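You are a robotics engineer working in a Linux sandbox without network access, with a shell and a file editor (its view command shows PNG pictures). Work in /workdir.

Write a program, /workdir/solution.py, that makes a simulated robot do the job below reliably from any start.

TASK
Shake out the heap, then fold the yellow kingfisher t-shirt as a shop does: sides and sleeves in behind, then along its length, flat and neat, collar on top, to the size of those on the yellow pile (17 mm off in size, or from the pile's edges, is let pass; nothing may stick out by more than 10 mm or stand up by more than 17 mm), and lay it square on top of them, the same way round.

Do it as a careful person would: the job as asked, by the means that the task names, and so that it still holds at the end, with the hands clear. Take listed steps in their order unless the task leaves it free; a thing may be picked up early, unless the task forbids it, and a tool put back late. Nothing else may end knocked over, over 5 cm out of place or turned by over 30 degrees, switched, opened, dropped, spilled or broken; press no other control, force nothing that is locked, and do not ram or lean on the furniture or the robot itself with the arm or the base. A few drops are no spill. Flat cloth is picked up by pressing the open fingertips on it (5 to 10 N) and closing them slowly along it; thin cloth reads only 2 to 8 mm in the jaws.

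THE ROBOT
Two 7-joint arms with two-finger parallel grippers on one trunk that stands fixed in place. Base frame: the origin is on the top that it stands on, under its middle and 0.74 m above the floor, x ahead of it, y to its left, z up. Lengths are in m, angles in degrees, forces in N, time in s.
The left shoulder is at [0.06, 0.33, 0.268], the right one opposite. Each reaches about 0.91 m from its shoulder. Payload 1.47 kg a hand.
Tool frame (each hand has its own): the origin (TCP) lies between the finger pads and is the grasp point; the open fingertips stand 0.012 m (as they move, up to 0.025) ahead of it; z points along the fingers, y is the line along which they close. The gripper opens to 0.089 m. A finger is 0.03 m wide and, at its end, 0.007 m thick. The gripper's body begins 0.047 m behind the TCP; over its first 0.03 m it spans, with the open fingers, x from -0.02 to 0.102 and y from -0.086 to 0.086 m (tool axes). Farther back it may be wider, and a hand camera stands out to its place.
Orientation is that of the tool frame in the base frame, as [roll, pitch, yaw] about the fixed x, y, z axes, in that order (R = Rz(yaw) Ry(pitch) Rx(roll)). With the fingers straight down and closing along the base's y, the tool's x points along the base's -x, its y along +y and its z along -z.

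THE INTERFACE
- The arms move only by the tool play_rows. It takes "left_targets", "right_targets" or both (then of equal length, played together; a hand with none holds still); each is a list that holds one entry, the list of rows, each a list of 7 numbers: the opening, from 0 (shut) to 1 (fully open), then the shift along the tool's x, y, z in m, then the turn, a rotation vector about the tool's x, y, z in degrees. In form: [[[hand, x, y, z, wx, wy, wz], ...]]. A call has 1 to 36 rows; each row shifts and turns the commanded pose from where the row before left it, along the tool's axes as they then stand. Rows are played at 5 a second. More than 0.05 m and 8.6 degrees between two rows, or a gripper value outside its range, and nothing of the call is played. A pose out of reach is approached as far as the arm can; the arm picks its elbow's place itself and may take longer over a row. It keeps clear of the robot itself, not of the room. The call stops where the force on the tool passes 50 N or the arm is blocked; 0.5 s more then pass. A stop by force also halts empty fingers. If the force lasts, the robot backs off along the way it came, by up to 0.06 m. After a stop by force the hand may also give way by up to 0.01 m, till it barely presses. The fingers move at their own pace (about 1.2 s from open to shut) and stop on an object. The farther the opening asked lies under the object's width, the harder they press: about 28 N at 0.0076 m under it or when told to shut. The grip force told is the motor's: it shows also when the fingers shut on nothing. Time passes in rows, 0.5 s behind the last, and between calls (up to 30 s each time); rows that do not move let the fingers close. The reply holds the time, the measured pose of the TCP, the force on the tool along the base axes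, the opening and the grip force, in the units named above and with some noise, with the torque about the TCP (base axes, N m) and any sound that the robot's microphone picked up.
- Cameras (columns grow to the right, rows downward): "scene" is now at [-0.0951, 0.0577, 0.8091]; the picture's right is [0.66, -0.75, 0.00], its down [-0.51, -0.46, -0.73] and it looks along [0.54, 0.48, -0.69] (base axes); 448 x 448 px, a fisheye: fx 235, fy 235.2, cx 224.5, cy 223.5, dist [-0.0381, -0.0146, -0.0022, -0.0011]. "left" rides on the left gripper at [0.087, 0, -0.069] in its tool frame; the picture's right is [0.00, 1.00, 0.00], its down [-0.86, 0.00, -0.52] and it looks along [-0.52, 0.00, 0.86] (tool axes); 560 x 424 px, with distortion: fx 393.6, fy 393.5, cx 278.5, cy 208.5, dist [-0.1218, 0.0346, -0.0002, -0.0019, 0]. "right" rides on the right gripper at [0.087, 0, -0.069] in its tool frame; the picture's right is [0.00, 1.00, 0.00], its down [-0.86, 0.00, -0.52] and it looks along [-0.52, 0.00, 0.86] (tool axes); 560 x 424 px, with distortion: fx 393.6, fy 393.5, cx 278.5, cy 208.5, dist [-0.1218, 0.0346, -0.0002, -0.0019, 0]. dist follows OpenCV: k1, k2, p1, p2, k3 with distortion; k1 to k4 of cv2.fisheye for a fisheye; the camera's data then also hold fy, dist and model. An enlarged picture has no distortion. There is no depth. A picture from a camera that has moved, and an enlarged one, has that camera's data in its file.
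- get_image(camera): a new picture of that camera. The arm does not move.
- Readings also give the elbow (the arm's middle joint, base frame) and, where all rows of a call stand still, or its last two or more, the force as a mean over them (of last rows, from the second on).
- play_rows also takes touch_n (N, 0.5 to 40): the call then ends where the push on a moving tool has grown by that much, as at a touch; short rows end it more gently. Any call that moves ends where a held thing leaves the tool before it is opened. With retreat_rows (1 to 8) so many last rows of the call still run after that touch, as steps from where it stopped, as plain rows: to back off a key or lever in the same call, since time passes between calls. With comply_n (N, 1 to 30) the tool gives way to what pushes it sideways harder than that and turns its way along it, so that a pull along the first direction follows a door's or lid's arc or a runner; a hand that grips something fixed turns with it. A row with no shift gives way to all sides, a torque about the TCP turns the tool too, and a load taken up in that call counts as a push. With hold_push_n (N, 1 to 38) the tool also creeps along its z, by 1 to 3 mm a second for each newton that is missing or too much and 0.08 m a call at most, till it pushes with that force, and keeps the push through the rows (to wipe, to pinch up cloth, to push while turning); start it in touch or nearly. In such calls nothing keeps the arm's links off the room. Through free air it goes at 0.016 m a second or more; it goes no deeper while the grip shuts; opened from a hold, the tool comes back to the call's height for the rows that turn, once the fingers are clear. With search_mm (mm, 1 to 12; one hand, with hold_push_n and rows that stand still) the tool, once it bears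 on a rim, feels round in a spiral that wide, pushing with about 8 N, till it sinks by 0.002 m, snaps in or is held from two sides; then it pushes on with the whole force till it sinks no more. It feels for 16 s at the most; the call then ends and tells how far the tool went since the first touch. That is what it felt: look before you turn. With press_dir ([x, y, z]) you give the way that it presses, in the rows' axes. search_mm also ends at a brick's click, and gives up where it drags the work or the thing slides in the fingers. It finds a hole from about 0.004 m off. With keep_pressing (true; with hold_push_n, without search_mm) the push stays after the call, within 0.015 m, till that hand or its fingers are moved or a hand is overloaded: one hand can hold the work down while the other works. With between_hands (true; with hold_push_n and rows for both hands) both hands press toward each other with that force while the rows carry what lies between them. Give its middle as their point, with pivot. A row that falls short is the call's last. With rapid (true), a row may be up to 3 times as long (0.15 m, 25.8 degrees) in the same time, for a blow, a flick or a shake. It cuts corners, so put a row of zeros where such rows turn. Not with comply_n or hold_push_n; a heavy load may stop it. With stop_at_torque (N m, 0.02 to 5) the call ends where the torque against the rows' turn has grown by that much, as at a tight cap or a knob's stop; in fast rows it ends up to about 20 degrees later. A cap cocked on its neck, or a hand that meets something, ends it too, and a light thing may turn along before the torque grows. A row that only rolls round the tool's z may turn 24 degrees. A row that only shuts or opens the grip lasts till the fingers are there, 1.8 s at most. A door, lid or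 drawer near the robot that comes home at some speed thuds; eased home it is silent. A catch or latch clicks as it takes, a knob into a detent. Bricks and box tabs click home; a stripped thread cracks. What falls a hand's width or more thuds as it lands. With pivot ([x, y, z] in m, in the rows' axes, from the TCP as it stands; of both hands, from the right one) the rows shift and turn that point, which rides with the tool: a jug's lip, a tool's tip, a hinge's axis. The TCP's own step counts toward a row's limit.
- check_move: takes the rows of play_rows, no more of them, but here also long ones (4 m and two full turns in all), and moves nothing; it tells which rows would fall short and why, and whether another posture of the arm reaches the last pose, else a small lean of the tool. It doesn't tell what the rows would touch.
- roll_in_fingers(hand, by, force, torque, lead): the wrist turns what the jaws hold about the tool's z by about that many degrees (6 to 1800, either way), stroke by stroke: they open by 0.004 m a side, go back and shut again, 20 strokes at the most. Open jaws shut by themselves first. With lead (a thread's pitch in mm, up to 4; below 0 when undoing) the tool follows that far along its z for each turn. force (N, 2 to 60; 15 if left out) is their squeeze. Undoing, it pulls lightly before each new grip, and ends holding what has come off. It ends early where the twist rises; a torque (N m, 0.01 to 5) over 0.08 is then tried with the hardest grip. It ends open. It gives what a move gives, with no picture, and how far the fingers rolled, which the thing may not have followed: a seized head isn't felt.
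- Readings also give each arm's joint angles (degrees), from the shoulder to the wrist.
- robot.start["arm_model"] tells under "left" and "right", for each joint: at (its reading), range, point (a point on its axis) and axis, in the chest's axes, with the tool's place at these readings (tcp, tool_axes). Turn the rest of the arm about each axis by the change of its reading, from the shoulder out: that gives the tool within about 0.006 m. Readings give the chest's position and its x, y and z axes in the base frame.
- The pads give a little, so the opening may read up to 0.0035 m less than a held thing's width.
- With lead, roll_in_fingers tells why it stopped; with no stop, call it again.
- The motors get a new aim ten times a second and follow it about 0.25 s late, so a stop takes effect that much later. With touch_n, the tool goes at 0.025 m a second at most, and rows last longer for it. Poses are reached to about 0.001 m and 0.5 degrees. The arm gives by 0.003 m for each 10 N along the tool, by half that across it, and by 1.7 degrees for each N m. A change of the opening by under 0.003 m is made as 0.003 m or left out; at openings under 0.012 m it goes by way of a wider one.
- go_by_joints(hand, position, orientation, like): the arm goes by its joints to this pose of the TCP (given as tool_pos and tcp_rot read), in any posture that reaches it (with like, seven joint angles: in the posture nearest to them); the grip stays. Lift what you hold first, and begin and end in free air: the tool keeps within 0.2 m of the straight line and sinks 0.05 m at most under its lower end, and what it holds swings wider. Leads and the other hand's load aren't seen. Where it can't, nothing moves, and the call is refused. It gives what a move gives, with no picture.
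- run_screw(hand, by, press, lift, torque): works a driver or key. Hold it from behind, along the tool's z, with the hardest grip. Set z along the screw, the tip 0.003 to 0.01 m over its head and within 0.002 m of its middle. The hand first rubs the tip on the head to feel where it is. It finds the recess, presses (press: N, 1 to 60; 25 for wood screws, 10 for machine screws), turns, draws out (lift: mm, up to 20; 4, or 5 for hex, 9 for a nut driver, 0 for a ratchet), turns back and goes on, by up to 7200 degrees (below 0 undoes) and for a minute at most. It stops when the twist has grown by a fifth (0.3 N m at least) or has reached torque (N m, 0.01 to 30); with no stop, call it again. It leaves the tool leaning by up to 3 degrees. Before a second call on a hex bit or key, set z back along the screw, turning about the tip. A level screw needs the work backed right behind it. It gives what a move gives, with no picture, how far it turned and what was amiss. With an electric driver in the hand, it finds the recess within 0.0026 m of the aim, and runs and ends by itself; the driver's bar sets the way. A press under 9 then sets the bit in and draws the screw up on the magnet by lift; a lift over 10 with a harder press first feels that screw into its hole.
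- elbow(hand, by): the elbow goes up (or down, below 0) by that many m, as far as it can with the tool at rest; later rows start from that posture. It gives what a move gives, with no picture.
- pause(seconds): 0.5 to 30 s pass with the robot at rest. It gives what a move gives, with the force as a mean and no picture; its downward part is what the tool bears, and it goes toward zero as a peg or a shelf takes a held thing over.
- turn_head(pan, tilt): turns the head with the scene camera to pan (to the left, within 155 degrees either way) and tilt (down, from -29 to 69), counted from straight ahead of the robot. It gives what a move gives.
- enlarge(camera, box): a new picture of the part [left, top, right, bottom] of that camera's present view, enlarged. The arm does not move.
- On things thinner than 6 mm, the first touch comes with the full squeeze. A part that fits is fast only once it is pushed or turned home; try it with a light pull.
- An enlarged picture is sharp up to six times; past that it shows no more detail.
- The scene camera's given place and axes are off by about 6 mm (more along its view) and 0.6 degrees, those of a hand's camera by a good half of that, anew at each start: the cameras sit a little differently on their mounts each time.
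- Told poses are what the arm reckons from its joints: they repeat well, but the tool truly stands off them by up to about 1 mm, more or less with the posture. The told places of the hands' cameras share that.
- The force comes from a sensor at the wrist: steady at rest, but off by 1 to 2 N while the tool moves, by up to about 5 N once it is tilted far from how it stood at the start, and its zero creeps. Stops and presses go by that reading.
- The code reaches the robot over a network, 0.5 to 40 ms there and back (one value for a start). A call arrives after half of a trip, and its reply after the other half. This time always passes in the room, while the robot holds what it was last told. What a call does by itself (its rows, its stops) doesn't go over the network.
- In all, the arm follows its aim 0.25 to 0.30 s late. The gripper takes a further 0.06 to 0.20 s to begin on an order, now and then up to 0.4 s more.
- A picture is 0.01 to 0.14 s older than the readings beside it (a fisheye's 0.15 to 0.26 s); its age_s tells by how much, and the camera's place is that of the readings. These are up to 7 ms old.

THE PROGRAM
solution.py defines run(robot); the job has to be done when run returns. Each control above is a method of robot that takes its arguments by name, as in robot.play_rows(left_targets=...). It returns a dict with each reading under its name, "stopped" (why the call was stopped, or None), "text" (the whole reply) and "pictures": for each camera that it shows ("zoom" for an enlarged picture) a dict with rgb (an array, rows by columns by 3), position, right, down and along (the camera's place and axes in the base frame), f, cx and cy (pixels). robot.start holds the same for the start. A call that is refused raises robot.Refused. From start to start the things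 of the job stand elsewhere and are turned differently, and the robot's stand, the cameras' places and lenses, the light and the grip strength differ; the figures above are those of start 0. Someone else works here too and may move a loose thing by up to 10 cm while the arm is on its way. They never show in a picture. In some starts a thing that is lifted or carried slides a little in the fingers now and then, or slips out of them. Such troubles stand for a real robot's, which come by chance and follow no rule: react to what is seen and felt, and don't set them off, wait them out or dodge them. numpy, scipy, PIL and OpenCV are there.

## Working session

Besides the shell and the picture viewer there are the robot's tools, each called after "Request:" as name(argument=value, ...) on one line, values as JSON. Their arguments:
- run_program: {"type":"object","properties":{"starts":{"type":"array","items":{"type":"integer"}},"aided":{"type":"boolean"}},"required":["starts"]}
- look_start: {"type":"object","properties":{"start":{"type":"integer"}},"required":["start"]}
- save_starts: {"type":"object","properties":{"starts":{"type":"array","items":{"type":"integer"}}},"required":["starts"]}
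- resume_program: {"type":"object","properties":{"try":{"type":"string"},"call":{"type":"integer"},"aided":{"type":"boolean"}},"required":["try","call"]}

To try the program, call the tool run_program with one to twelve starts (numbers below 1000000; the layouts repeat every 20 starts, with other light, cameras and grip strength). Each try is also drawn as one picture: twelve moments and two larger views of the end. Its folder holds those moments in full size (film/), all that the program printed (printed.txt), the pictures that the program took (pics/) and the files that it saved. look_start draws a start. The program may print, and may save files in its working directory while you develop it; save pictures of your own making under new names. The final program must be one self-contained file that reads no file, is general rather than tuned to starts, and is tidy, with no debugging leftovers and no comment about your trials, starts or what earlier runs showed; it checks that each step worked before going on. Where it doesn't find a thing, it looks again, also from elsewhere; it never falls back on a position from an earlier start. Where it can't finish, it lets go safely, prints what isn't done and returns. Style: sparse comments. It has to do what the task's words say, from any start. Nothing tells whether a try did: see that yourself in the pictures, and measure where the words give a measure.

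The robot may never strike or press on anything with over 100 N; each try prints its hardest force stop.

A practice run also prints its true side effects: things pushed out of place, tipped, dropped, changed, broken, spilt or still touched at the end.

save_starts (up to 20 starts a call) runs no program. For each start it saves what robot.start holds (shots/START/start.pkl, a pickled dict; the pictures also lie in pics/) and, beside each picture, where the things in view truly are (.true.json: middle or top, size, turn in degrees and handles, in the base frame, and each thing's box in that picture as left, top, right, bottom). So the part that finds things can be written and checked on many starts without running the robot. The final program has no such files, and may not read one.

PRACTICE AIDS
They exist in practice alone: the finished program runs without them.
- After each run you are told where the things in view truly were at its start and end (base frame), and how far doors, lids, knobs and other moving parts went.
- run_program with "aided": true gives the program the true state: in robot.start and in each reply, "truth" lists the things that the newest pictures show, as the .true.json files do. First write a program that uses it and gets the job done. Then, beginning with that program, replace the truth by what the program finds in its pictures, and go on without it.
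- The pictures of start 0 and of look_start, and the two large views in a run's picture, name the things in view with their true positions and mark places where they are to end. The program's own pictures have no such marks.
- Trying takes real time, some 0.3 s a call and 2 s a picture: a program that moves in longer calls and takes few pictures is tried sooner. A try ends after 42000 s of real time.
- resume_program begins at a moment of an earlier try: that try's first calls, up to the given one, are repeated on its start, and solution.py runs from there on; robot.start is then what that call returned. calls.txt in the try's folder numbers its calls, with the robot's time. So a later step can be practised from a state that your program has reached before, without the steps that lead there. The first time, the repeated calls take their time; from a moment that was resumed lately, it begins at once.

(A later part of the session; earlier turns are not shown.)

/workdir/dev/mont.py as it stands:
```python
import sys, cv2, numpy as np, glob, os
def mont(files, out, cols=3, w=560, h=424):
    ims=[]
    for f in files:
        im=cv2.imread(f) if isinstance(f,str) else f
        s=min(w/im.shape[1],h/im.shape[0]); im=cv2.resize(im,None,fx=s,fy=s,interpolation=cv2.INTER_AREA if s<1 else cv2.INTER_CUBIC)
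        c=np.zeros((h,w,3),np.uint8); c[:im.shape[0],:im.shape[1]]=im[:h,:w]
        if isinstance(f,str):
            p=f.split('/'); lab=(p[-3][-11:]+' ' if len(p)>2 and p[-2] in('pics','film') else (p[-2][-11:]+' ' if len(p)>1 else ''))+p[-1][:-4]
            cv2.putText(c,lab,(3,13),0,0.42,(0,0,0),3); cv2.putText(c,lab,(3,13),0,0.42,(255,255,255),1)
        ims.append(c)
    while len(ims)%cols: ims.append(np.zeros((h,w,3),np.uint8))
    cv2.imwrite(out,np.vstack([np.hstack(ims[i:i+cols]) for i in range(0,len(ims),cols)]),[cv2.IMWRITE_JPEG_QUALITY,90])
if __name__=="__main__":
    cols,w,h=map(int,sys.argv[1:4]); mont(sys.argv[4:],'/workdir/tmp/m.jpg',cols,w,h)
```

```bash
cd /workdir && grep -h RES runs/047_start*/log.txt | cut -c1-260; grep -h -A24 -m1 STOPPED runs/047_start0/log.txt | tail -5
```

```text
RES (0.277, -0.091) (12, 12) 0 6 pressed 0.2 0.3 end [-0.6 -0.3  0. ] 0.0 2.3 [ 51.  -4.  -7. 166. -38.  10. 155.] 
RES (0.277, -0.091) (12, 12) -0.0005 10 pressed 2.4 0.3 end [-0.5 -0.3  0. ] 0.0231 1.5 [ 52.  -7.  -6. 168. -38.  10. 157.] stopped in row 5 (right hand): the force on the tool changed by as much as was asked; the commanded pose now lies on the row's line, as
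RES (0.277, -0.091) (12, 12) -0.001 10 pressed 7.4 0.6 end [-1.8 -2.   7.7] 0.0364 1.2 [ 52.  -7.  -5. 169. -38.  10. 157.] stopped in row 3 (right hand): the force on the tool changed by as much as was asked; the commanded pose now lies on the row's line, as 
RES (0.277, -0.091) (12, 12) -0.001 20 pressed 6.6 0.7 end [-0.8 -1.2  1.7] 0.0292 1.3 [ 52.  -8.  -6. 169. -38.  11. 157.] stopped in row 4 (right hand): the force on the tool changed by as much as was asked; the commanded pose now lies on the row's line, as 
RES (0.277, -0.091) (12, 12) -0.0015 20 pressed 4.8 1.3 end [-0.1 -0.6  0.2] 0.0231 1.6 [ 51.  -6.  -5. 168. -40.  10. 158.] stopped in row 5 (right hand): the force on the tool changed by as much as was asked; the commanded pose now lies on the row's line, as
RES (0.277, -0.091) (12, 12) -0.0015 35 pressed 5.1 1.2 end [-0.2 -0.5 -0.3] 0.0 2.4 [ 50.  -4.  -7. 166. -39.   9. 156.] 
RES (0.277, -0.091) (12, 12) -0.002 20 pressed 9.4 1.1 end [-2.5 -2.7  6.5] 0.0303 1.3 [ 53.  -8.  -6. 169. -37.  11. 157.] stopped in row 4 (right hand): the force on the tool changed by as much as was asked; the commanded pose now lies on the row's line, as 
RES (0.277, -0.091) (12, 12) -0.002 35 pressed 6.6 1.6 end [-0.6 -2.5  6. ] 0.0299 1.3 [ 52.  -8.  -5. 169. -39.  10. 158.] stopped in row 4 (right hand): the force on the tool changed by as much as was asked; the commanded pose now lies on the row's line, as 
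RES (0.277, -0.091) (12, 12) -0.0025 20 pressed 10.5 1.2 end [-1.2 -1.2  6.1] 0.0299 1.3 [ 52.  -8.  -5. 169. -37.  11. 157.] stopped in row 4 (right hand): the force on the tool changed by as much as was asked; the commanded pose now lies on the row's line, a
RES (0.297, -0.091) (12, 12) 0 6 pressed 4.4 0.0 end [-0.2  0.   0.1] 0.0347 1.2 [ 53.  -5.  -9. 167. -39.  10. 155.] stopped in row 3 (right hand): the force on the tool changed by as much as was asked; the commanded pose now lies on the row's line, as far al
RES (0.297, -0.091) (12, 12) -0.0005 10 pressed 2.4 0.4 end [0.4 0.1 0.9] 0.0354 1.1 [ 52.  -5.  -9. 167. -39.  10. 156.] stopped in row 3 (right hand): the force on the tool changed by as much as was asked; the commanded pose now lies on the row's line, as fa
RES (0.297, -0.091) (12, 12) -0.001 10 pressed 5.7 0.6 end [ 0.4 -1.2  2.5] 0.0357 1.2 [ 52.  -5.  -9. 167. -39.  10. 155.] stopped in row 3 (right hand): the force on the tool changed by as much as was asked; the commanded pose now lies on the row's line, as 
RES (0.297, -0.091) (12, 12) -0.001 20 pressed 0.8 0.7 end [ 0.  -0.5  0.9] 0.0292 1.4 [ 53.  -5. -10. 166. -39.  10. 155.] stopped in row 4 (right hand): the force on the tool changed by as much as was asked; the commanded pose now lies on the row's line, as 
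RES (0.297, -0.091) (12, 12) -0.0015 20 pressed 5.5 1.0 end [-0.3  0.7  2.3] 0.0354 1.2 [ 54.  -5. -10. 167. -36.  10. 153.] stopped in row 3 (right hand): the force on the tool changed by as much as was asked; the commanded pose now lies on the row's line, as
RES (0.297, -0.091) (12, 12) -0.0015 35 pressed 6.5 1.2 end [-0.3 -0.7 -0.3] 0.0 2.4 [ 52.  -2. -11. 164. -37.   9. 152.] 
RES (0.297, -0.091) (12, 12) -0.002 20 pressed 10.7 1.2 end [-0.7 -1.   4.2] 0.0292 1.4 [ 53.  -5.  -9. 167. -36.  10. 153.] stopped in row 4 (right hand): the force on the tool changed by as much as was asked; the commanded pose now lies on the row's line, as
RES (0.297, -0.091) (12, 12) -0.002 35 pressed 8.4 1.2 end [ 0.4 -0.5  0.9] 0.0235 1.6 [ 52.  -4.  -9. 166. -37.  10. 153.] stopped in row 5 (right hand): the force on the tool changed by as much as was asked; the commanded pose now lies on the row's line, as 
RES (0.297, -0.091) (12, 12) -0.0025 20 pressed 13.6 0.7 end [-2.3 -2.1  7.5] 0.0357 1.2 [ 53.  -5.  -9. 167. -37.  10. 154.] stopped in row 3 (right hand): the force on the tool changed by as much as was asked; the commanded pose now lies on the row's line, a
RES (0.297, -0.091) (10, 13) 0 6 pressed 0.5 -0.1 end [-0.5 -0.1 -0.2] 0.0 2.4 [ 20.  -2.  22. 164. -37.   8. 152.] 
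RES (0.297, -0.091) (10, 13) -0.0005 10 pressed -0.1 0.5 end [0.5 0.  1.7] 0.0354 1.1 [ 27.  -6.  20. 167. -20.  10. 141.] stopped in row 3 (right hand): the force on the tool changed by as much as was asked; the commanded pose now lies on the row's line, as f
RES (0.297, -0.091) (10, 13) -0.001 10 pressed 2.2 0.8 end [0.1 0.1 1. ] 0.0347 1.2 [ 28.  -6.  20. 167. -19.  10. 140.] stopped in row 3 (right hand): the force on the tool changed by as much as was asked; the commanded pose now lies on the row's line, as far
RES (0.297, -0.091) (10, 13) -0.001 20 pressed 7.4 0.6 end [ 0.8 -0.1  1.3] 0.0296 1.3 [ 26.  -5.  21. 167. -21.  10. 141.] stopped in row 4 (right hand): the force on the tool changed by as much as was asked; the commanded pose now lies on the row's line, as 
RES (0.297, -0.091) (10, 13) -0.0015 20 pressed 14.1 0.5 end [-4.1 -4.8 15.3] 0.0364 1.1 [ 29.  -6.  19. 167. -15.  11. 136.] stopped in row 3 (right hand): the force on the tool changed by as much as was asked; the commanded pose now lies on the row's line, a
RES (0.297, -0.091) (10, 13) -0.0015 35 pressed 12.5 0.9 end [-2.8 -0.1  5.9] 0.0299 1.3 [ 29.  -5.  19. 166. -15.  11. 136.] stopped in row 4 (right hand): the force on the tool changed by as much as was asked; the commanded pose now lies on the row's line, a
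RES (0.297, -0.091) (10, 13) -0.002 20 pressed 13.8 1.3 end [-5.4 -1.7 11. ] 0.0303 1.3 [ 30.  -5.  18. 166. -12.  12. 134.] stopped in row 4 (right hand): the force on the tool changed by as much as was asked; the commanded pose now lies on the row's line, as
RES (0.297, -0.091) (10, 13) -0.002 35 pressed 9.2 1.5 end [-3.7 -4.  10.3] 0.0299 1.3 [ 30.  -5.  19. 167. -14.  12. 135.] stopped in row 4 (right hand): the force on the tool changed by as much as was asked; the commanded pose now lies on the row's line, as 
RES (0.297, -0.091) (10, 13) -0.0025 20 pressed 15.5 1.2 end [1.4 0.4 1.4] 0.036 1.2 [ 30.  -5.  18. 166. -13.  12. 134.] stopped in row 4 (right hand): the force on the tool passed its limit at 64 N (the readings are from after the stop); the commanded pose i
RES (0.277, -0.091) (12, 12) 0 6 pressed 2.7 0.0 end [-0.1  0.1  0. ] 0.0296 1.4 [ 51.  -7.  -5. 169. -39.  10. 158.] stopped in row 4 (right hand): the force on the tool changed by as much as was asked; the commanded pose now lies on the row's line, as far al
RES (0.277, -0.091) (12, 12) -0.0005 10 pressed 5.4 0.2 end [0.1 0.1 0. ] 0.0292 1.3 [ 52.  -7.  -5. 169. -38.  10. 157.] stopped in row 4 (right hand): the force on the tool changed by as much as was asked; the commanded pose now lies on the row's line, as fa
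RES (0.277, -0.091) (12, 12) -0.001 10 pressed 2.0 1.0 end [ 0.   0.2 -0.1] 0.0292 1.3 [ 51.  -7.  -5. 169. -40.  10. 159.] stopped in row 4 (right hand): the force on the tool changed by as much as was asked; the commanded pose now lies on the row's line, as 
RES (0.277, -0.091) (12, 12) -0.001 20 pressed 8.0 0.6 end [0.7 0.4 1.5] 0.0292 1.3 [ 51.  -8.  -5. 169. -39.  10. 158.] stopped in row 4 (right hand): the force on the tool changed by as much as was asked; the commanded pose now lies on the row's line, as far
RES (0.277, -0.091) (12, 12) -0.0015 20 pressed 7.8 1.1 end [-1.  -0.8  2.5] 0.0299 1.3 [ 53.  -8.  -6. 169. -36.  11. 156.] stopped in row 4 (right hand): the force on the tool changed by as much as was asked; the commanded pose now lies on the row's line, as
RES (0.277, -0.091) (12, 12) -0.0015 35 pressed 7.1 1.2 end [0.8 0.2 1.5] 0.0343 1.4 [ 53.  -7.  -6. 169. -35.  11. 154.] stopped in row 5 (right hand): the force on the tool passed its limit at 57 N (the readings are from after the stop); the commanded pose i
RES (0.277, -0.091) (12, 12) -0.002 20 pressed 6.9 1.5 end [0.6 0.6 1.6] 0.0292 1.3 [ 52.  -7.  -6. 169. -38.  10. 158.] stopped in row 4 (right hand): the force on the tool changed by as much as was asked; the commanded pose now lies on the row's line, as far
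RES (0.277, -0.091) (12, 12) -0.002 35 pressed 12.0 1.0 end [-0.5  0.   4.4] 0.0292 1.3 [ 52.  -7.  -5. 169. -37.  10. 156.] stopped in row 4 (right hand): the force on the tool changed by as much as was asked; the commanded pose now lies on the row's line, as
RES (0.277, -0.091) (12, 12) -0.0025 20 pressed 12.1 1.6 end [ 1.4 -0.1  2.3] 0.0352 1.2 [ 53.  -7.  -6. 169. -35.  11. 155.] stopped in row 4 (right hand): the force on the tool passed its limit at 60 N (the readings are from after the stop); the commanded po
RES (0.297, -0.091) (12, 12) 0 6 pressed 0.8 -0.1 end [0.2 0.3 0.1] 0.0348 1.1 [ 52.  -5.  -9. 167. -41.  10. 157.] stopped in row 3 (right hand): the force on the tool changed by as much as was asked; the commanded pose now lies on the row's line, as far alon
RES (0.297, -0.091) (12, 12) -0.0005 10 pressed 2.4 0.3 end [-0.1  0.4  0.2] 0.0 2.4 [ 53.  -2. -11. 164. -35.   9. 150.] 
RES (0.297, -0.091) (12, 12) -0.001 10 pressed 3.3 0.8 end [0.5 0.5 1.4] 0.0352 1.1 [ 54.  -5. -10. 167. -38.  10. 155.] stopped in row 3 (right hand): the force on the tool changed by as much as was asked; the commanded pose now lies on the row's line, as far
RES (0.297, -0.091) (12, 12) -0.001 20 pressed 5.5 0.9 end [0.  0.1 0.2] 0.0 2.4 [ 53.  -2. -11. 163. -35.  10. 150.] 
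RES (0.297, -0.091) (12, 12) -0.0015 20 pressed 6.1 1.4 end [0.6 0.4 1.3] 0.0287 1.2 [ 53.  -5.  -9. 167. -38.  10. 154.] stopped in row 4 (right hand): the force on the tool changed by as much as was asked; the commanded pose now lies on the row's line, as fa
RES (0.297, -0.091) (12, 12) -0.0015 35 pressed 5.6 0.8 end [-0.3  0.1  0.3] 0.0 2.4 [ 52.  -2. -11. 164. -37.   9. 151.] 
RES (0.297, -0.091) (12, 12) -0.002 20 pressed 7.9 1.4 end [0.7 0.3 2.2] 0.0393 1.2 [ 54.  -5. -10. 167. -37.  10. 153.] stopped in row 4 (right hand): the force on the tool passed its limit at 50 N (the readings are from after the stop); the commanded pose is
RES (0.297, -0.091) (12, 12) -0.002 35 pressed 9.3 1.3 end [0.8 0.8 2.3] 0.0296 1.3 [ 53.  -5.  -9. 167. -38.  10. 154.] stopped in row 4 (right hand): the force on the tool changed by as much as was asked; the commanded pose now lies on the row's line, as far
RES (0.297, -0.091) (12, 12) -0.0025 20 pressed 12.3 1.0 end [0.9 0.  2. ] 0.0352 1.2 [ 55.  -5. -10. 167. -34.  11. 150.] stopped in row 4 (right hand): the force on the tool passed its limit at 76 N (the readings are from after the stop); the commanded pose 
RES (0.297, -0.091) (10, 13) 0 6 pressed 0.3 0.3 end [-0.1 -0.1  0.3] 0.0 2.4 [ 20.  -2.  22. 164. -36.   8. 151.] 
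RES (0.297, -0.091) (10, 13) -0.0005 10 pressed 5.7 0.2 end [0.3 0.6 1.7] 0.0348 1.2 [ 28.  -6.  19. 167. -17.  10. 138.] stopped in row 3 (right hand): the force on the tool changed by as much as was asked; the commanded pose now lies on the row's line, as fa
RES (0.297, -0.091) (10, 13) -0.001 10 pressed 5.4 0.7 end [ 0.9 -0.1  1.7] 0.0348 1.2 [ 28.  -6.  20. 167. -18.  10. 139.] stopped in row 3 (right hand): the force on the tool changed by as much as was asked; the commanded pose now lies on the row's line, as 
RES (0.297, -0.091) (10, 13) -0.001 20 pressed 10.4 0.6 end [-7.4 -3.3 15.3] 0.0308 1.3 [ 28.  -6.  20. 167. -18.  10. 139.] stopped in row 4 (right hand): the force on the tool changed by as much as was asked; the commanded pose now lies on the row's line, as
RES (0.297, -0.091) (10, 13) -0.0015 20 pressed 9.7 0.9 end [-6.4 -7.7 21.5] 0.0367 1.3 [ 28.  -6.  20. 167. -17.  11. 138.] stopped in row 3 (right hand): the force on the tool changed by as much as was asked; the commanded pose now lies on the row's line, as
RES (0.297, -0.091) (10, 13) -0.0015 35 pressed 10.2 1.1 end [0.3 0.7 1.6] 0.0292 1.4 [ 26.  -5.  21. 167. -20.  10. 141.] stopped in row 4 (right hand): the force on the tool changed by as much as was asked; the commanded pose now lies on the row's line, as f
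RES (0.297, -0.091) (10, 13) -0.002 20 pressed 14.0 0.9 end [-2.8 -2.9  8.2] 0.0364 1.2 [ 29.  -5.  19. 166. -14.  12. 135.] stopped in row 3 (right hand): the force on the tool changed by as much as was asked; the commanded pose now lies on the row's line, as
RES (0.297, -0.091) (10, 13) -0.002 35 pressed 9.6 1.1 end [-2.2  0.6  6.8] 0.0292 1.3 [ 28.  -5.  20. 167. -18.  11. 139.] stopped in row 4 (right hand): the force on the tool changed by as much as was asked; the commanded pose now lies on the row's line, as 
RES (0.297, -0.091) (10, 13) -0.0025 20 pressed 15.9 1.2 end [-4.9 -1.3  8.4] 0.0308 1.2 [ 30.  -5.  19. 167. -14.  12. 134.] stopped in row 4 (right hand): the force on the tool changed by as much as was asked; the commanded pose now lies on the row's line, a
head pan, tilt: [41.6, 43.5]
stopped in row 5 (right hand): the force on the tool changed by as much as was asked; the commanded pose now lies on the row's line, as far along as the tool got
RES (0.277, -0.091) (12, 12) -0.0005 10 pressed 2.4 0.3 end [-0.5 -0.3  0. ] 0.0231 1.5 [ 52.  -7.  -6. 168. -38.  10. 157.] stopped in row 5 (right hand): the force on the tool changed by as much as was asked; the commanded pose now lies on the row's line, as far along as the tool got
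stage room 0.013 {'right': ([70.0, -39.0, -25.0, 162.0, -19.0, 56.0, 134.0], (0.0))}
STOPPED clock: 26.8
```

```bash
cd /workdir && sed -n 62,104p runs/045_start609/log.txt | cut -c1-200; sed -n 302,366p runs/045_start617/log.txt | grep -vE "^(left|right|chest|head)" | cut -c1-200
```

```text
## survey t=114.1 real=872 
    l [0.4001, 0.4699, 0.2999] [180.0, 0.0, 0.0] F [0.2, 0.0, 0.0] op 0.0299 0.1 elb 0.0051 
    r [0.3996, -0.4701, 0.3001] [180.0, 0.0, 0.0] F [0.1, -0.3, 0.0] op 0.0297 0.0 elb 0.005 
    T [[0.51, 0.125, 0.002], [0.198, 0.127, 0.009], [0.16, -0.187, 0.001], [0.56, -0.125, 0.008]] neck [0.351, -0.145, 0.002] open 0.7 top 0.039
flat? [ 0.1978 -0.0326] -0.5 0.3168 0.322 0.0366
hem misfit 0.07
shy 0.0
   rooms [0.006 0.023 0.097] links 0.097
stage room 0.006 {'left': ([28.0, -40.0, 25.0, 162.0, 19.0, 57.0, 38.0], (-180.0)), 'right': ([46.0, 36.0, 0.0, 80.0, -0.0, 64.0, 46.0], (0.0))}
## pressed t=122.2 real=891 
    l [0.211, 0.1276, 0.0257] [181.0, 0.0, -3.0] F [0.4, 0.0, 2.8] op 0.0332 0.4 elb 0.0171 
    r [0.496, 0.127, 0.0262] [181.0, 0.0, -3.0] F [0.0, -0.1, 2.4] op 0.0328 0.2 elb 0.2301 
    T [[0.512, 0.123, 0.002], [0.198, 0.126, 0.006], [0.16, -0.187, 0.001], [0.56, -0.125, 0.008]] neck [0.351, -0.145, 0.002] open 0.7 top 0.039
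STOPPED clock: 124.0
left_tool_pos: [0.2115, 0.1201, 0.0267]
left_tcp_rot: [176.4, 0.0, 0.4]
left_ft_force: [-0.1, -0.5, 2.1]
left_wrist_torque: [-0.02, 0.05, 0.0]
left_opening: 0.0088
left_grasp_force: 0.4
left_joint angles: [31.0, -14.8, 29.8, 172.8, 28.5, 19.2, 33.7]
left_elbow: [0.02, 0.3231, 0.5631]
right_tool_pos: [0.4965, 0.1198, 0.0271]
right_tcp_rot: [176.9, -0.4, 0.9]
right_ft_force: [-0.4, -0.8, 1.9]
right_wrist_torque: [0.0, -0.02, 0.0]
right_opening: 0.0108
right_grasp_force: 0.4
right_joint angles: [46.7, 45.6, -0.1, 84.1, -2.9, 52.2, 47.6]
right_elbow: [0.2291, -0.1509, 0.435]
left joints allow a turn about the tool's z of: [270.0, -90.0]
right joints allow a turn about the tool's z of: [150.0, -250.0]
chest position: [-0.0002, 0.0002, 0.2681]
chest axes: [[1.0, 0.0, 0.0], [0.0, 1.0, 0.0], [0.0, 0.0, 1.0]]
head pan, tilt: [-0.1, 62.1]
stops so far: 1, the hardest at 51 N
stopped in row 6 (left hand): the force on the tool passed its limit at 51 N (the readings are from after the stop); the commanded pose is now the measured one
## still closing t=125.4 real=956 
    l [0.2112, 0.1113, 0.0265] [181.0, 0.0, -3.0] F [0.6, 1.3, 5.6] op 0.0029 4.2 elb 0.0249 
    r [0.4961, 0.1141, 0.0269] [181.0, 0.0, -3.0] F [-0.2, 1.0, 5.9] op 0.004 7.0 elb 0.2291 
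    T [[0.512, 0.114, 0.003], [0.204, 0.11, 0.01], [0.16, -0.186, 0.001], [0.56, -0.125, 0.008]] neck [0.351, -0.145, 0.002] open 0.69 top 0.039
## still closing t=126.5 real=982 
    l [0.2112, 0.1113, 0.0265] [181.0, 0.0, -3.0] F [0.6, 1.3, 5.9] op 0.0029 4.3 elb 0.0249 
STATE before stack clock 322.6 {'fix': {'scene': [-0.003979, -0.002671, 0.004423, 0.000307, 0.005572, 0.009354], 'left': [0.002975, 0.003029, 0.003109, -0.003021, 0.000749, -0.010316], 'right': [-0.00
stage room 0.086 {'left': ([-39.0, -23.0, 0.0, 115.0, 16.0, 100.0, -128.0], (0.0))}
stage room 0.061 {'left': ([-20.0, -34.0, 0.0, 125.0, 19.0, 97.0, -109.0], (0.0))}
height 0.045 0.8597584498426833
pile [0.3373 0.4066] 0.7 [0.2204 0.1798 0.045 ]
wood scene 0.054
## survey t=329.7 real=2903 
    l [0.3998, 0.4703, 0.2996] [180.0, -0.0, -0.0] F [0.3, -0.5, 0.1] op 0.032 0.0 elb 0.0059 
    r [0.3999, -0.4698, 0.3] [180.0, 0.0, 0.0] F [-0.3, 0.3, 0.0] op 0.032 0.0 elb 0.004 
    T [[0.261, -0.05, 0.004], [0.265, -0.012, 0.004], [0.362, -0.094, 0.015], [0.332, 0.028, 0.021]] neck [0.237, -0.03, 0.002] open 0.25 top 0.034
stage room 0.100 {'left': ([40.0, -20.0, 0.0, 118.0, 16.0, 70.0, -54.0], (0.0))}
package [ 0.3378 -0.0423] -6.5 0.1757 0.2231
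hem behind tips 0.015877058386268572 line 0.051877058386268576
   rooms [0.007 0.008 0.029] links 0.054
stage room 0.007 {'left': ([104.0, -38.0, -50.0, 153.0, -33.0, 59.0, 145.0], (180.0)), 'right': ([49.0, -41.0, 0.0, 165.0, 0.0, 56.0, 127.0], (-180.0))}
## pressed t=345.7 real=2942 
    l [0.2597, 0.0423, 0.0297] [245.0, 11.0, -5.0] F [0.0, 0.4, 0.9] op 0.0476 0.1 elb 0.0908 
    r [0.2429, -0.1078, 0.0297] [102.0, 12.0, 3.0] F [-0.2, 0.5, 0.5] op 0.0468 0.4 elb 0.038 
    T [[0.261, -0.05, 0.004], [0.264, -0.012, 0.003], [0.362, -0.094, 0.015], [0.331, 0.029, 0.02]] neck [0.237, -0.029, 0.002] open 0.25 top 0.034
STOPPED clock: 347.0
stops so far: 3, the hardest at 79 N
stopped in row 4 (right hand): the force on the tool passed its limit at 76 N (the readings are from after the stop); the commanded pose is now the measured one
## shut t=348.8 real=3065 
    l [0.2818, 0.0317, 0.0301] [246.0, 11.0, -5.0] F [-0.9, 0.4, 10.1] op 0.0048 28.2 elb 0.0888 [95.9, 4.2, -42.6, 157.7, -18.8, 8.8, 137.4]
    r [0.2624, -0.1043, 0.0292] [102.0, 12.0, 2.0] F [-1.6, 1.2, 8.0] op 0.004 27.7 elb 0.052 [18.7, -8.6, 30.3, 169.9, -22.0, 8.3, 148.8]
    T [[0.26, -0.048, 0.004], [0.266, -0.015, 0.003], [0.36, -0.097, 0.015], [0.331, 0.024, 0.02]] neck [0.245, -0.03, 0.012] open 0.22 top 0.035
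## raised t=349.9 real=3112 
    l [0.2966, 0.0353, 0.0802] [247.0, 10.0, -11.0] F [0.3, 0.0, 0.2] op 0.0044 27.8 elb 0.098 
    r [0.2762, -0.1103, 0.081] [100.0, 13.0, 8.0] F [-0.1, 0.6, -0.2] op 0.0036 28.2 elb 0.0008 
    T [[0.261, -0.055, 0.016], [0.272, -0.011, 0.035], [0.365, -0.098, 0.015], [0.336, 0.024, 0.023]] neck [0.267, -0.033, 0.054] open 0.22 top 0.079
under [(0.04024191672481973), (0.0939183987682833)]
## lifted t=352.7 real=3208 
    l [0.4542, 0.0208, 0.2826] [263.0, 3.0, -19.0] F [0.3, -0.3, 0.4] op 0.0044 28.2 elb 0.127 
    r [0.438, -0.1291, 0.2821] [84.0, 7.0, 17.0] F [0.5, 0.2, 0.1] op 0.0036 27.7 elb 0.0259 
    T [[0.418, -0.128, 0.142], [0.429, -0.023, 0.233], [0.428, -0.075, 0.128], [0.476, -0.016, 0.154]] neck [0.435, -0.049, 0.257] open 0.12 top 0.286
UPSET in stack the fingers did not catch all layers
## upset t=352.7 real=3210 
    l [0.4542, 0.0208, 0.2826] [263.0, 3.0, -19.0] F [0.3, -0.3, 0.4] op 0.0044 28.2 elb 0.127 [107.9, -16.7, -69.1, 118.5, -3.5, 53.6, 122.3]
    r [0.438, -0.1291, 0.2821] [84.0, 7.0, 17.0] F [0.5, 0.2, 0.1] op 0.0036 27.7 elb 0.0259 [39.7, -20.5, -15.8, 132.5, 9.0, 54.0, 115.6]
    T [[0.418, -0.128, 0.142], [0.429, -0.023, 0.233], [0.428, -0.075, 0.128], [0.476, -0.016, 0.154]] neck [0.435, -0.049, 0.257] open 0.12 top 0.286
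STATE before spread clock 359.2 {'fix': {'scene': [-0.003979, -0.002671, 0.004423, 0.000307, 0.005572, 0.009354], 'left': [0.002975, 0.003029, 0.003109, -0.003021, 0.000749, -0.010316], 'right': [-0.0
wood scene 0.051
## survey t=366.5 real=3400 
    l [0.3999, 0.4706, 0.3005] [180.0, 0.0, 0.0] F [0.3, -0.2, -0.1] op 0.0324 0.1 elb 0.0041 
```

View /workdir/runs/045_start617/film.png

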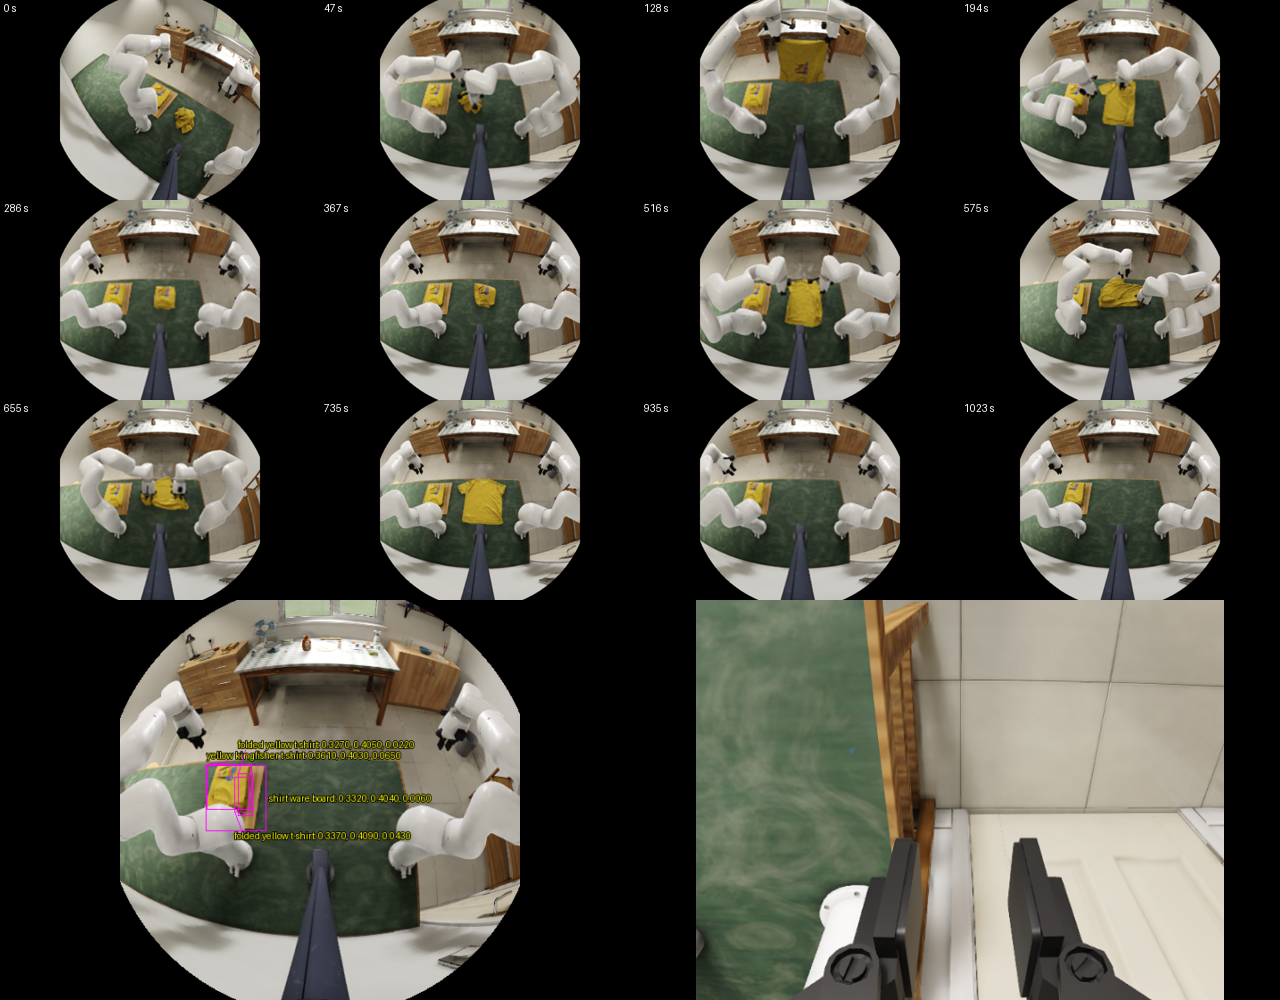

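```bash
cd /workdir && cat tmp/t43.py; python3 tmp/t43.py runs/041_* runs/042_* runs/045_* 2>&1 | cut -c1-220; grep -h -E "^over|FAULTS" runs/045_*/log.txt; cat tmp/ev.py
```

```text
exec(open('tmp/t18.py').read().split('if __name__')[0])
import re,os,json
ims=[]
runs=sys.argv[1:]
for run in runs:
    run=run.replace('runs/','')
    L=open('runs/%s/log.txt'%run).read()
    rep=re.findall(r'REPORT pile (\[.*?\]) (\S+) corners (\[\[.*?\]\])',L)
    if not rep: continue
    j=job(run); c0=eval(rep[-1][0]); f=m.Frame(c0[:2],float(rep[-1][1])-90)
    fs=sorted(glob.glob('runs/%s/pics/*_left.png'%run),key=lambda s:int(os.path.basename(s).split('_')[0]))
    tops=[s for s in fs if json.load(open(s[:-3]+'json'))['along'][2]<-0.97 and abs(json.load(open(s[:-3]+'json'))['position'][1]-c0[1])<0.03]
    row=[]
    for s,z in ((tops[1],0.047),(tops[-1],0.068)):
        c=cam(j,run,int(os.path.basename(s).split('_')[0]))
        o=[o for o in m.blobs(m.cloth_mask(c,z),0.01) if np.linalg.norm(o.mean(0)-f.origin)<0.1][0]
        uv=f.of(o); ins=f.of(m.GRID[m.filled(o)])
        w=[round(1000*(m.edge_at(uv,1,u)-m.edge_at(uv,-1,u))) for u in (-0.075,-0.04,0,0.04,0.09)]
        row.append('u %4.0f %4.0f v %4.0f %4.0f W %3.0f L %3.0f %s'%(*(1000*np.r_[uv[:,0].min(),uv[:,0].max(),uv[:,1].min(),uv[:,1].max(),np.ptp(uv[:,1]),np.ptp(uv[:,0])]),w))
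        u,v=np.meshgrid(np.arange(0.15,-0.15,-0.001),np.arange(0.14,-0.14,-0.001),indexing='ij')
        pts=np.dstack([f.origin+u[...,None]*f.U+v[...,None]*f.V,np.full(u.shape,z)])
        im=np.ascontiguousarray(cv2.remap(c.rgb,c.project(pts).astype(np.float32),None,cv2.INTER_LINEAR)[:,:,::-1])
        cv2.rectangle(im,(140-95,150-115),(140+94,150+114),(0,0,255),1); cv2.putText(im,run,(2,12),0,0.4,(0,0,0),1)
        if z>0.05 or run==runs[0].replace('runs/',''): ims.append(im)
    st=re.findall(r'strip \[.*?\] \S+ (\S+)',L)[-1]; pk=re.findall(r'package \[.*?\] \S+ (\S+) (\S+)',L)[-1]
    print(run,'strip',st,'pkg',pk,'| pile',row[0][:40],'|',row[1],rep[-1][2].replace('.0',''))
mont.mont(ims,'tmp/m.jpg',7,280,300)
Traceback (most recent call last):
  File "/workdir/tmp/t43.py", line 14, in <module>
    for s,z in ((tops[1],0.047),(tops[-1],0.068)):
                 ~~~~^^^
IndexError: list index out of range
over [0.0033 0.004  0.0045 0.0073] 0.03260099220411056
FAULTS []
over [0.0046 0.0057 0.0067 0.0064] 0.03426505645351426
FAULTS []
over [ 0.0125  0.0114  0.0016 -0.0033] 0.0404472049689441
FAULTS []
over [ 0.0108  0.0114  0.0051 -0.0029] 0.030186677444615655
FAULTS []
over [ 0.0109  0.0004 -0.0045  0.0053] 0.03313230210199601
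FAULTS []
import sys,os,glob,json,pickle,cv2,numpy as np,types; sys.path.insert(0,'/workdir/dev')
import mont
from mock import pic
m=types.ModuleType('x'); exec(open('/workdir/tmp/final_043.py').read(),m.__dict__)
PILES=((0.368, 0.393, -4.0),(0.341, 0.427, 6.0),(0.366, 0.402, 5.0),(0.34, 0.417, 14.0),(0.34, 0.399, -6.0),(0.339, 0.43, 5.0),(0.358, 0.394, -4.0),(0.362, 0.412, 0.0),(0.351, 0.397, -3.0),(0.334, 0.427, 6.0),(0.334, 0.391, -6.0),(0.334, 0.404, -1.0),(0.358, 0.388, -2.0),(0.338, 0.424, 4.0),(0.337, 0.412, -9.0),(0.354, 0.395, 5.0),(0.35, 0.413, -7.0),(0.337, 0.408, 1.0),(0.335, 0.392, 7.0),(0.339, 0.413, 1.0))
def num(s): return int(os.path.basename(s).split('_')[0])
def pics(run): return sorted(glob.glob('/workdir/runs/%s/pics/*.png'%run),key=num)
def name(f): n=f[:-4].split('_')[-1]; return {'zoom':'scene'}.get(n,n)
def fixes(run):
    c='/workdir/runs/%s/fix.pkl'%run
    if not os.path.exists(c):
        fs=[f for f in pics(run) if num(f)>0]; i=[k for k,f in enumerate(fs) if f.endswith('zoom.png')][0]
        pickle.dump(m.calibrate([m.Cam(pic(f),name(f),0.0887) for f in fs[i:i+6]]),open(c,'wb'))
    return pickle.load(open(c,'rb'))
def cam(run,f,op=0.0887):
    if isinstance(f,int): f=[g for g in pics(run) if num(g)==f][0]
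    return m.Cam(pic(f),name(f),op).corrected(fixes(run)[name(f)])
def pile(run):
    p=PILES[int(run.split('start')[1])%20]; return m.Frame(p[:2],p[2])
def plan(c,z,box=(40,620,200,800)):
    rgb,_=m.plan_view(c,c.rgb,z); return np.ascontiguousarray(rgb[box[0]:box[1],box[2]:box[3],::-1].astype(np.uint8)[::-1,::-1])
if __name__=='__main__':
    ims=[]
    for run in sys.argv[1:]:
        run=run.replace('runs/','').strip('/'); f=pile(run)
        tops=[s for s in pics(run) if s.endswith('left.png') and json.load(open(s[:-3]+'json'))['along'][2]<-0.97 and abs(json.load(open(s[:-3]+'json'))['position'][1]-f.origin[1])<0.03]
        z=0.068; c=cam(run,tops[-1])
        o=[o for o in m.blobs(m.cloth_mask(c,z),0.01) if np.linalg.norm(o.mean(0)-f.origin)<0.1][0]
        uv=f.of(o); w=[round(1000*(m.edge_at(uv,1,u)-m.edge_at(uv,-1,u))) for u in (-0.075,-0.04,0,0.04,0.09)]
        print(run,'pic',num(tops[-1]),'u %4.0f %4.0f v %4.0f %4.0f W %3.0f L %3.0f %s'%(*(1000*np.r_[uv[:,0].min(),uv[:,0].max(),uv[:,1].min(),uv[:,1].max(),np.ptp(uv[:,1]),np.ptp(uv[:,0])]),w),open('/workdir/runs/%s/printed.txt'%run).read().strip())
        u,v=np.meshgrid(np.arange(0.15,-0.15,-0.0005),np.arange(0.14,-0.14,-0.0005),indexing='ij')
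        pts=np.dstack([f.origin+u[...,None]*f.U+v[...,None]*f.V,np.full(u.shape,z)])
        im=np.ascontiguousarray(cv2.remap(c.rgb,c.project(pts).astype(np.float32),None,cv2.INTER_LINEAR)[:,:,::-1])
        cv2.rectangle(im,(280-189,300-229),(280+189,300+229),(0,0,255),1); cv2.putText(im,run,(4,24),0,0.8,(0,0,0),2)
        ims.append(im)
    mont.mont(ims,'/workdir/tmp/m.jpg',3 if len(ims)<=6 else 4,448,480)
```

```bash
cd /workdir && for d in runs/04[125]_*; do echo $d $(grep -E "^package" $d/log.txt | tail -1) $(grep -E "^pile " $d/log.txt | tail -1 | cut -c1-28) $(grep -h -E "^over" $d/log.txt | cut -d']' -f1); done
```

```text
runs/041_start401 package [0.3478 0.0104] -0.0 0.2038 0.2256 pile [0.3407 0.4262] 5.8 [0. over [0.0027 0.02 0.0089 0.0216
runs/041_start406 package [ 0.3431 -0.0249] -8.5 0.1948 0.2233 pile [0.3585 0.393 ] -3.2 [0 over [0.0103 0.0127 0.0029 0.0115
runs/041_start409 package [ 0.3429 -0.0341] -1.3 0.1897 0.2252 pile [0.3344 0.4257] 6.2 [0. over [0.0057 0.0097 0.0029 0.0103
runs/041_start411 pile [0.3365 0.4039] 178.7 [
runs/041_start413 package [ 0.3455 -0.0173] -3.2 0.1862 0.2191 pile [0.3382 0.4221] 2.7 [0. over [ 0.0069 0.0109 -0.0028 0.0131
runs/041_start414 package [ 0.3441 -0.0219] -5.5 0.1918 0.225 pile [0.3364 0.4106] -9.2 [0 over [0.0099 0.0119 0.0048 0.0107
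runs/042_start407 package [ 0.3449 -0.0408] 0.2 0.1804 0.222 pile [0.3615 0.4101] 0.1 [0. over [ 0.0051 0.0078 0.004 -0.001
runs/042_start415 package [ 0.3417 -0.0266] -7.2 0.1869 0.2229 pile [0.3531 0.3933] 5.9 [0. over [0.0069 0.0051 0.0066 0.0066
runs/042_start416 package [ 0.343 -0.0019] -8.9 0.1865 0.2206 pile [0.3487 0.4124] -6.9 [0 over [0.0034 0.0062 0.0074 0.0073
runs/042_start417 package [ 0.3453 -0.0128] -7.8 0.1884 0.2252 pile [0.3349 0.4073] -0.2 [0
runs/042_start418 package [ 0.3431 -0.0182] -4.7 0.1769 0.2222 pile [0.3352 0.3912] 6.5 [0. over [0.0044 0.003 0.0056 0.0041
runs/042_start419 package [ 0.3381 -0.0432] -3.1 0.1813 0.2234 pile [0.3395 0.411 ] 0.4 [0. over [ 0.0097 0.0102 0.0097 -0.003
runs/045_start601 package [0.3448 0.0034] -1.1 0.1838 0.2243 pile [0.3408 0.4257] 6.3 [0. over [0.0033 0.004 0.0045 0.0073
runs/045_start604 package [ 0.3428 -0.0328] -3.8 0.1862 0.2189 pile [0.3391 0.3975] -5.8 [0 over [0.0046 0.0057 0.0067 0.0064
runs/045_start608 package [ 0.3342 -0.0428] -7.1 0.1802 0.2264 pile [0.3502 0.3959] -2.0 [0 over [ 0.0125 0.0114 0.0016 -0.0033
runs/045_start609 package [ 0.3387 -0.0206] -2.9 0.1779 0.2287 pile [0.3323 0.4247] 6.8 [0. over [ 0.0108 0.0114 0.0051 -0.0029
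runs/045_start614 package [ 0.3423 -0.0289] -7.5 0.1747 0.2163 pile [0.3368 0.4103] -9.0 [0
runs/045_start617 package [ 0.3402 -0.0589] -4.4 0.1767 0.2235 pile [0.3369 0.4069] 0.5 [0. over [ 0.0109 0.0004 -0.0045 0.0053
```

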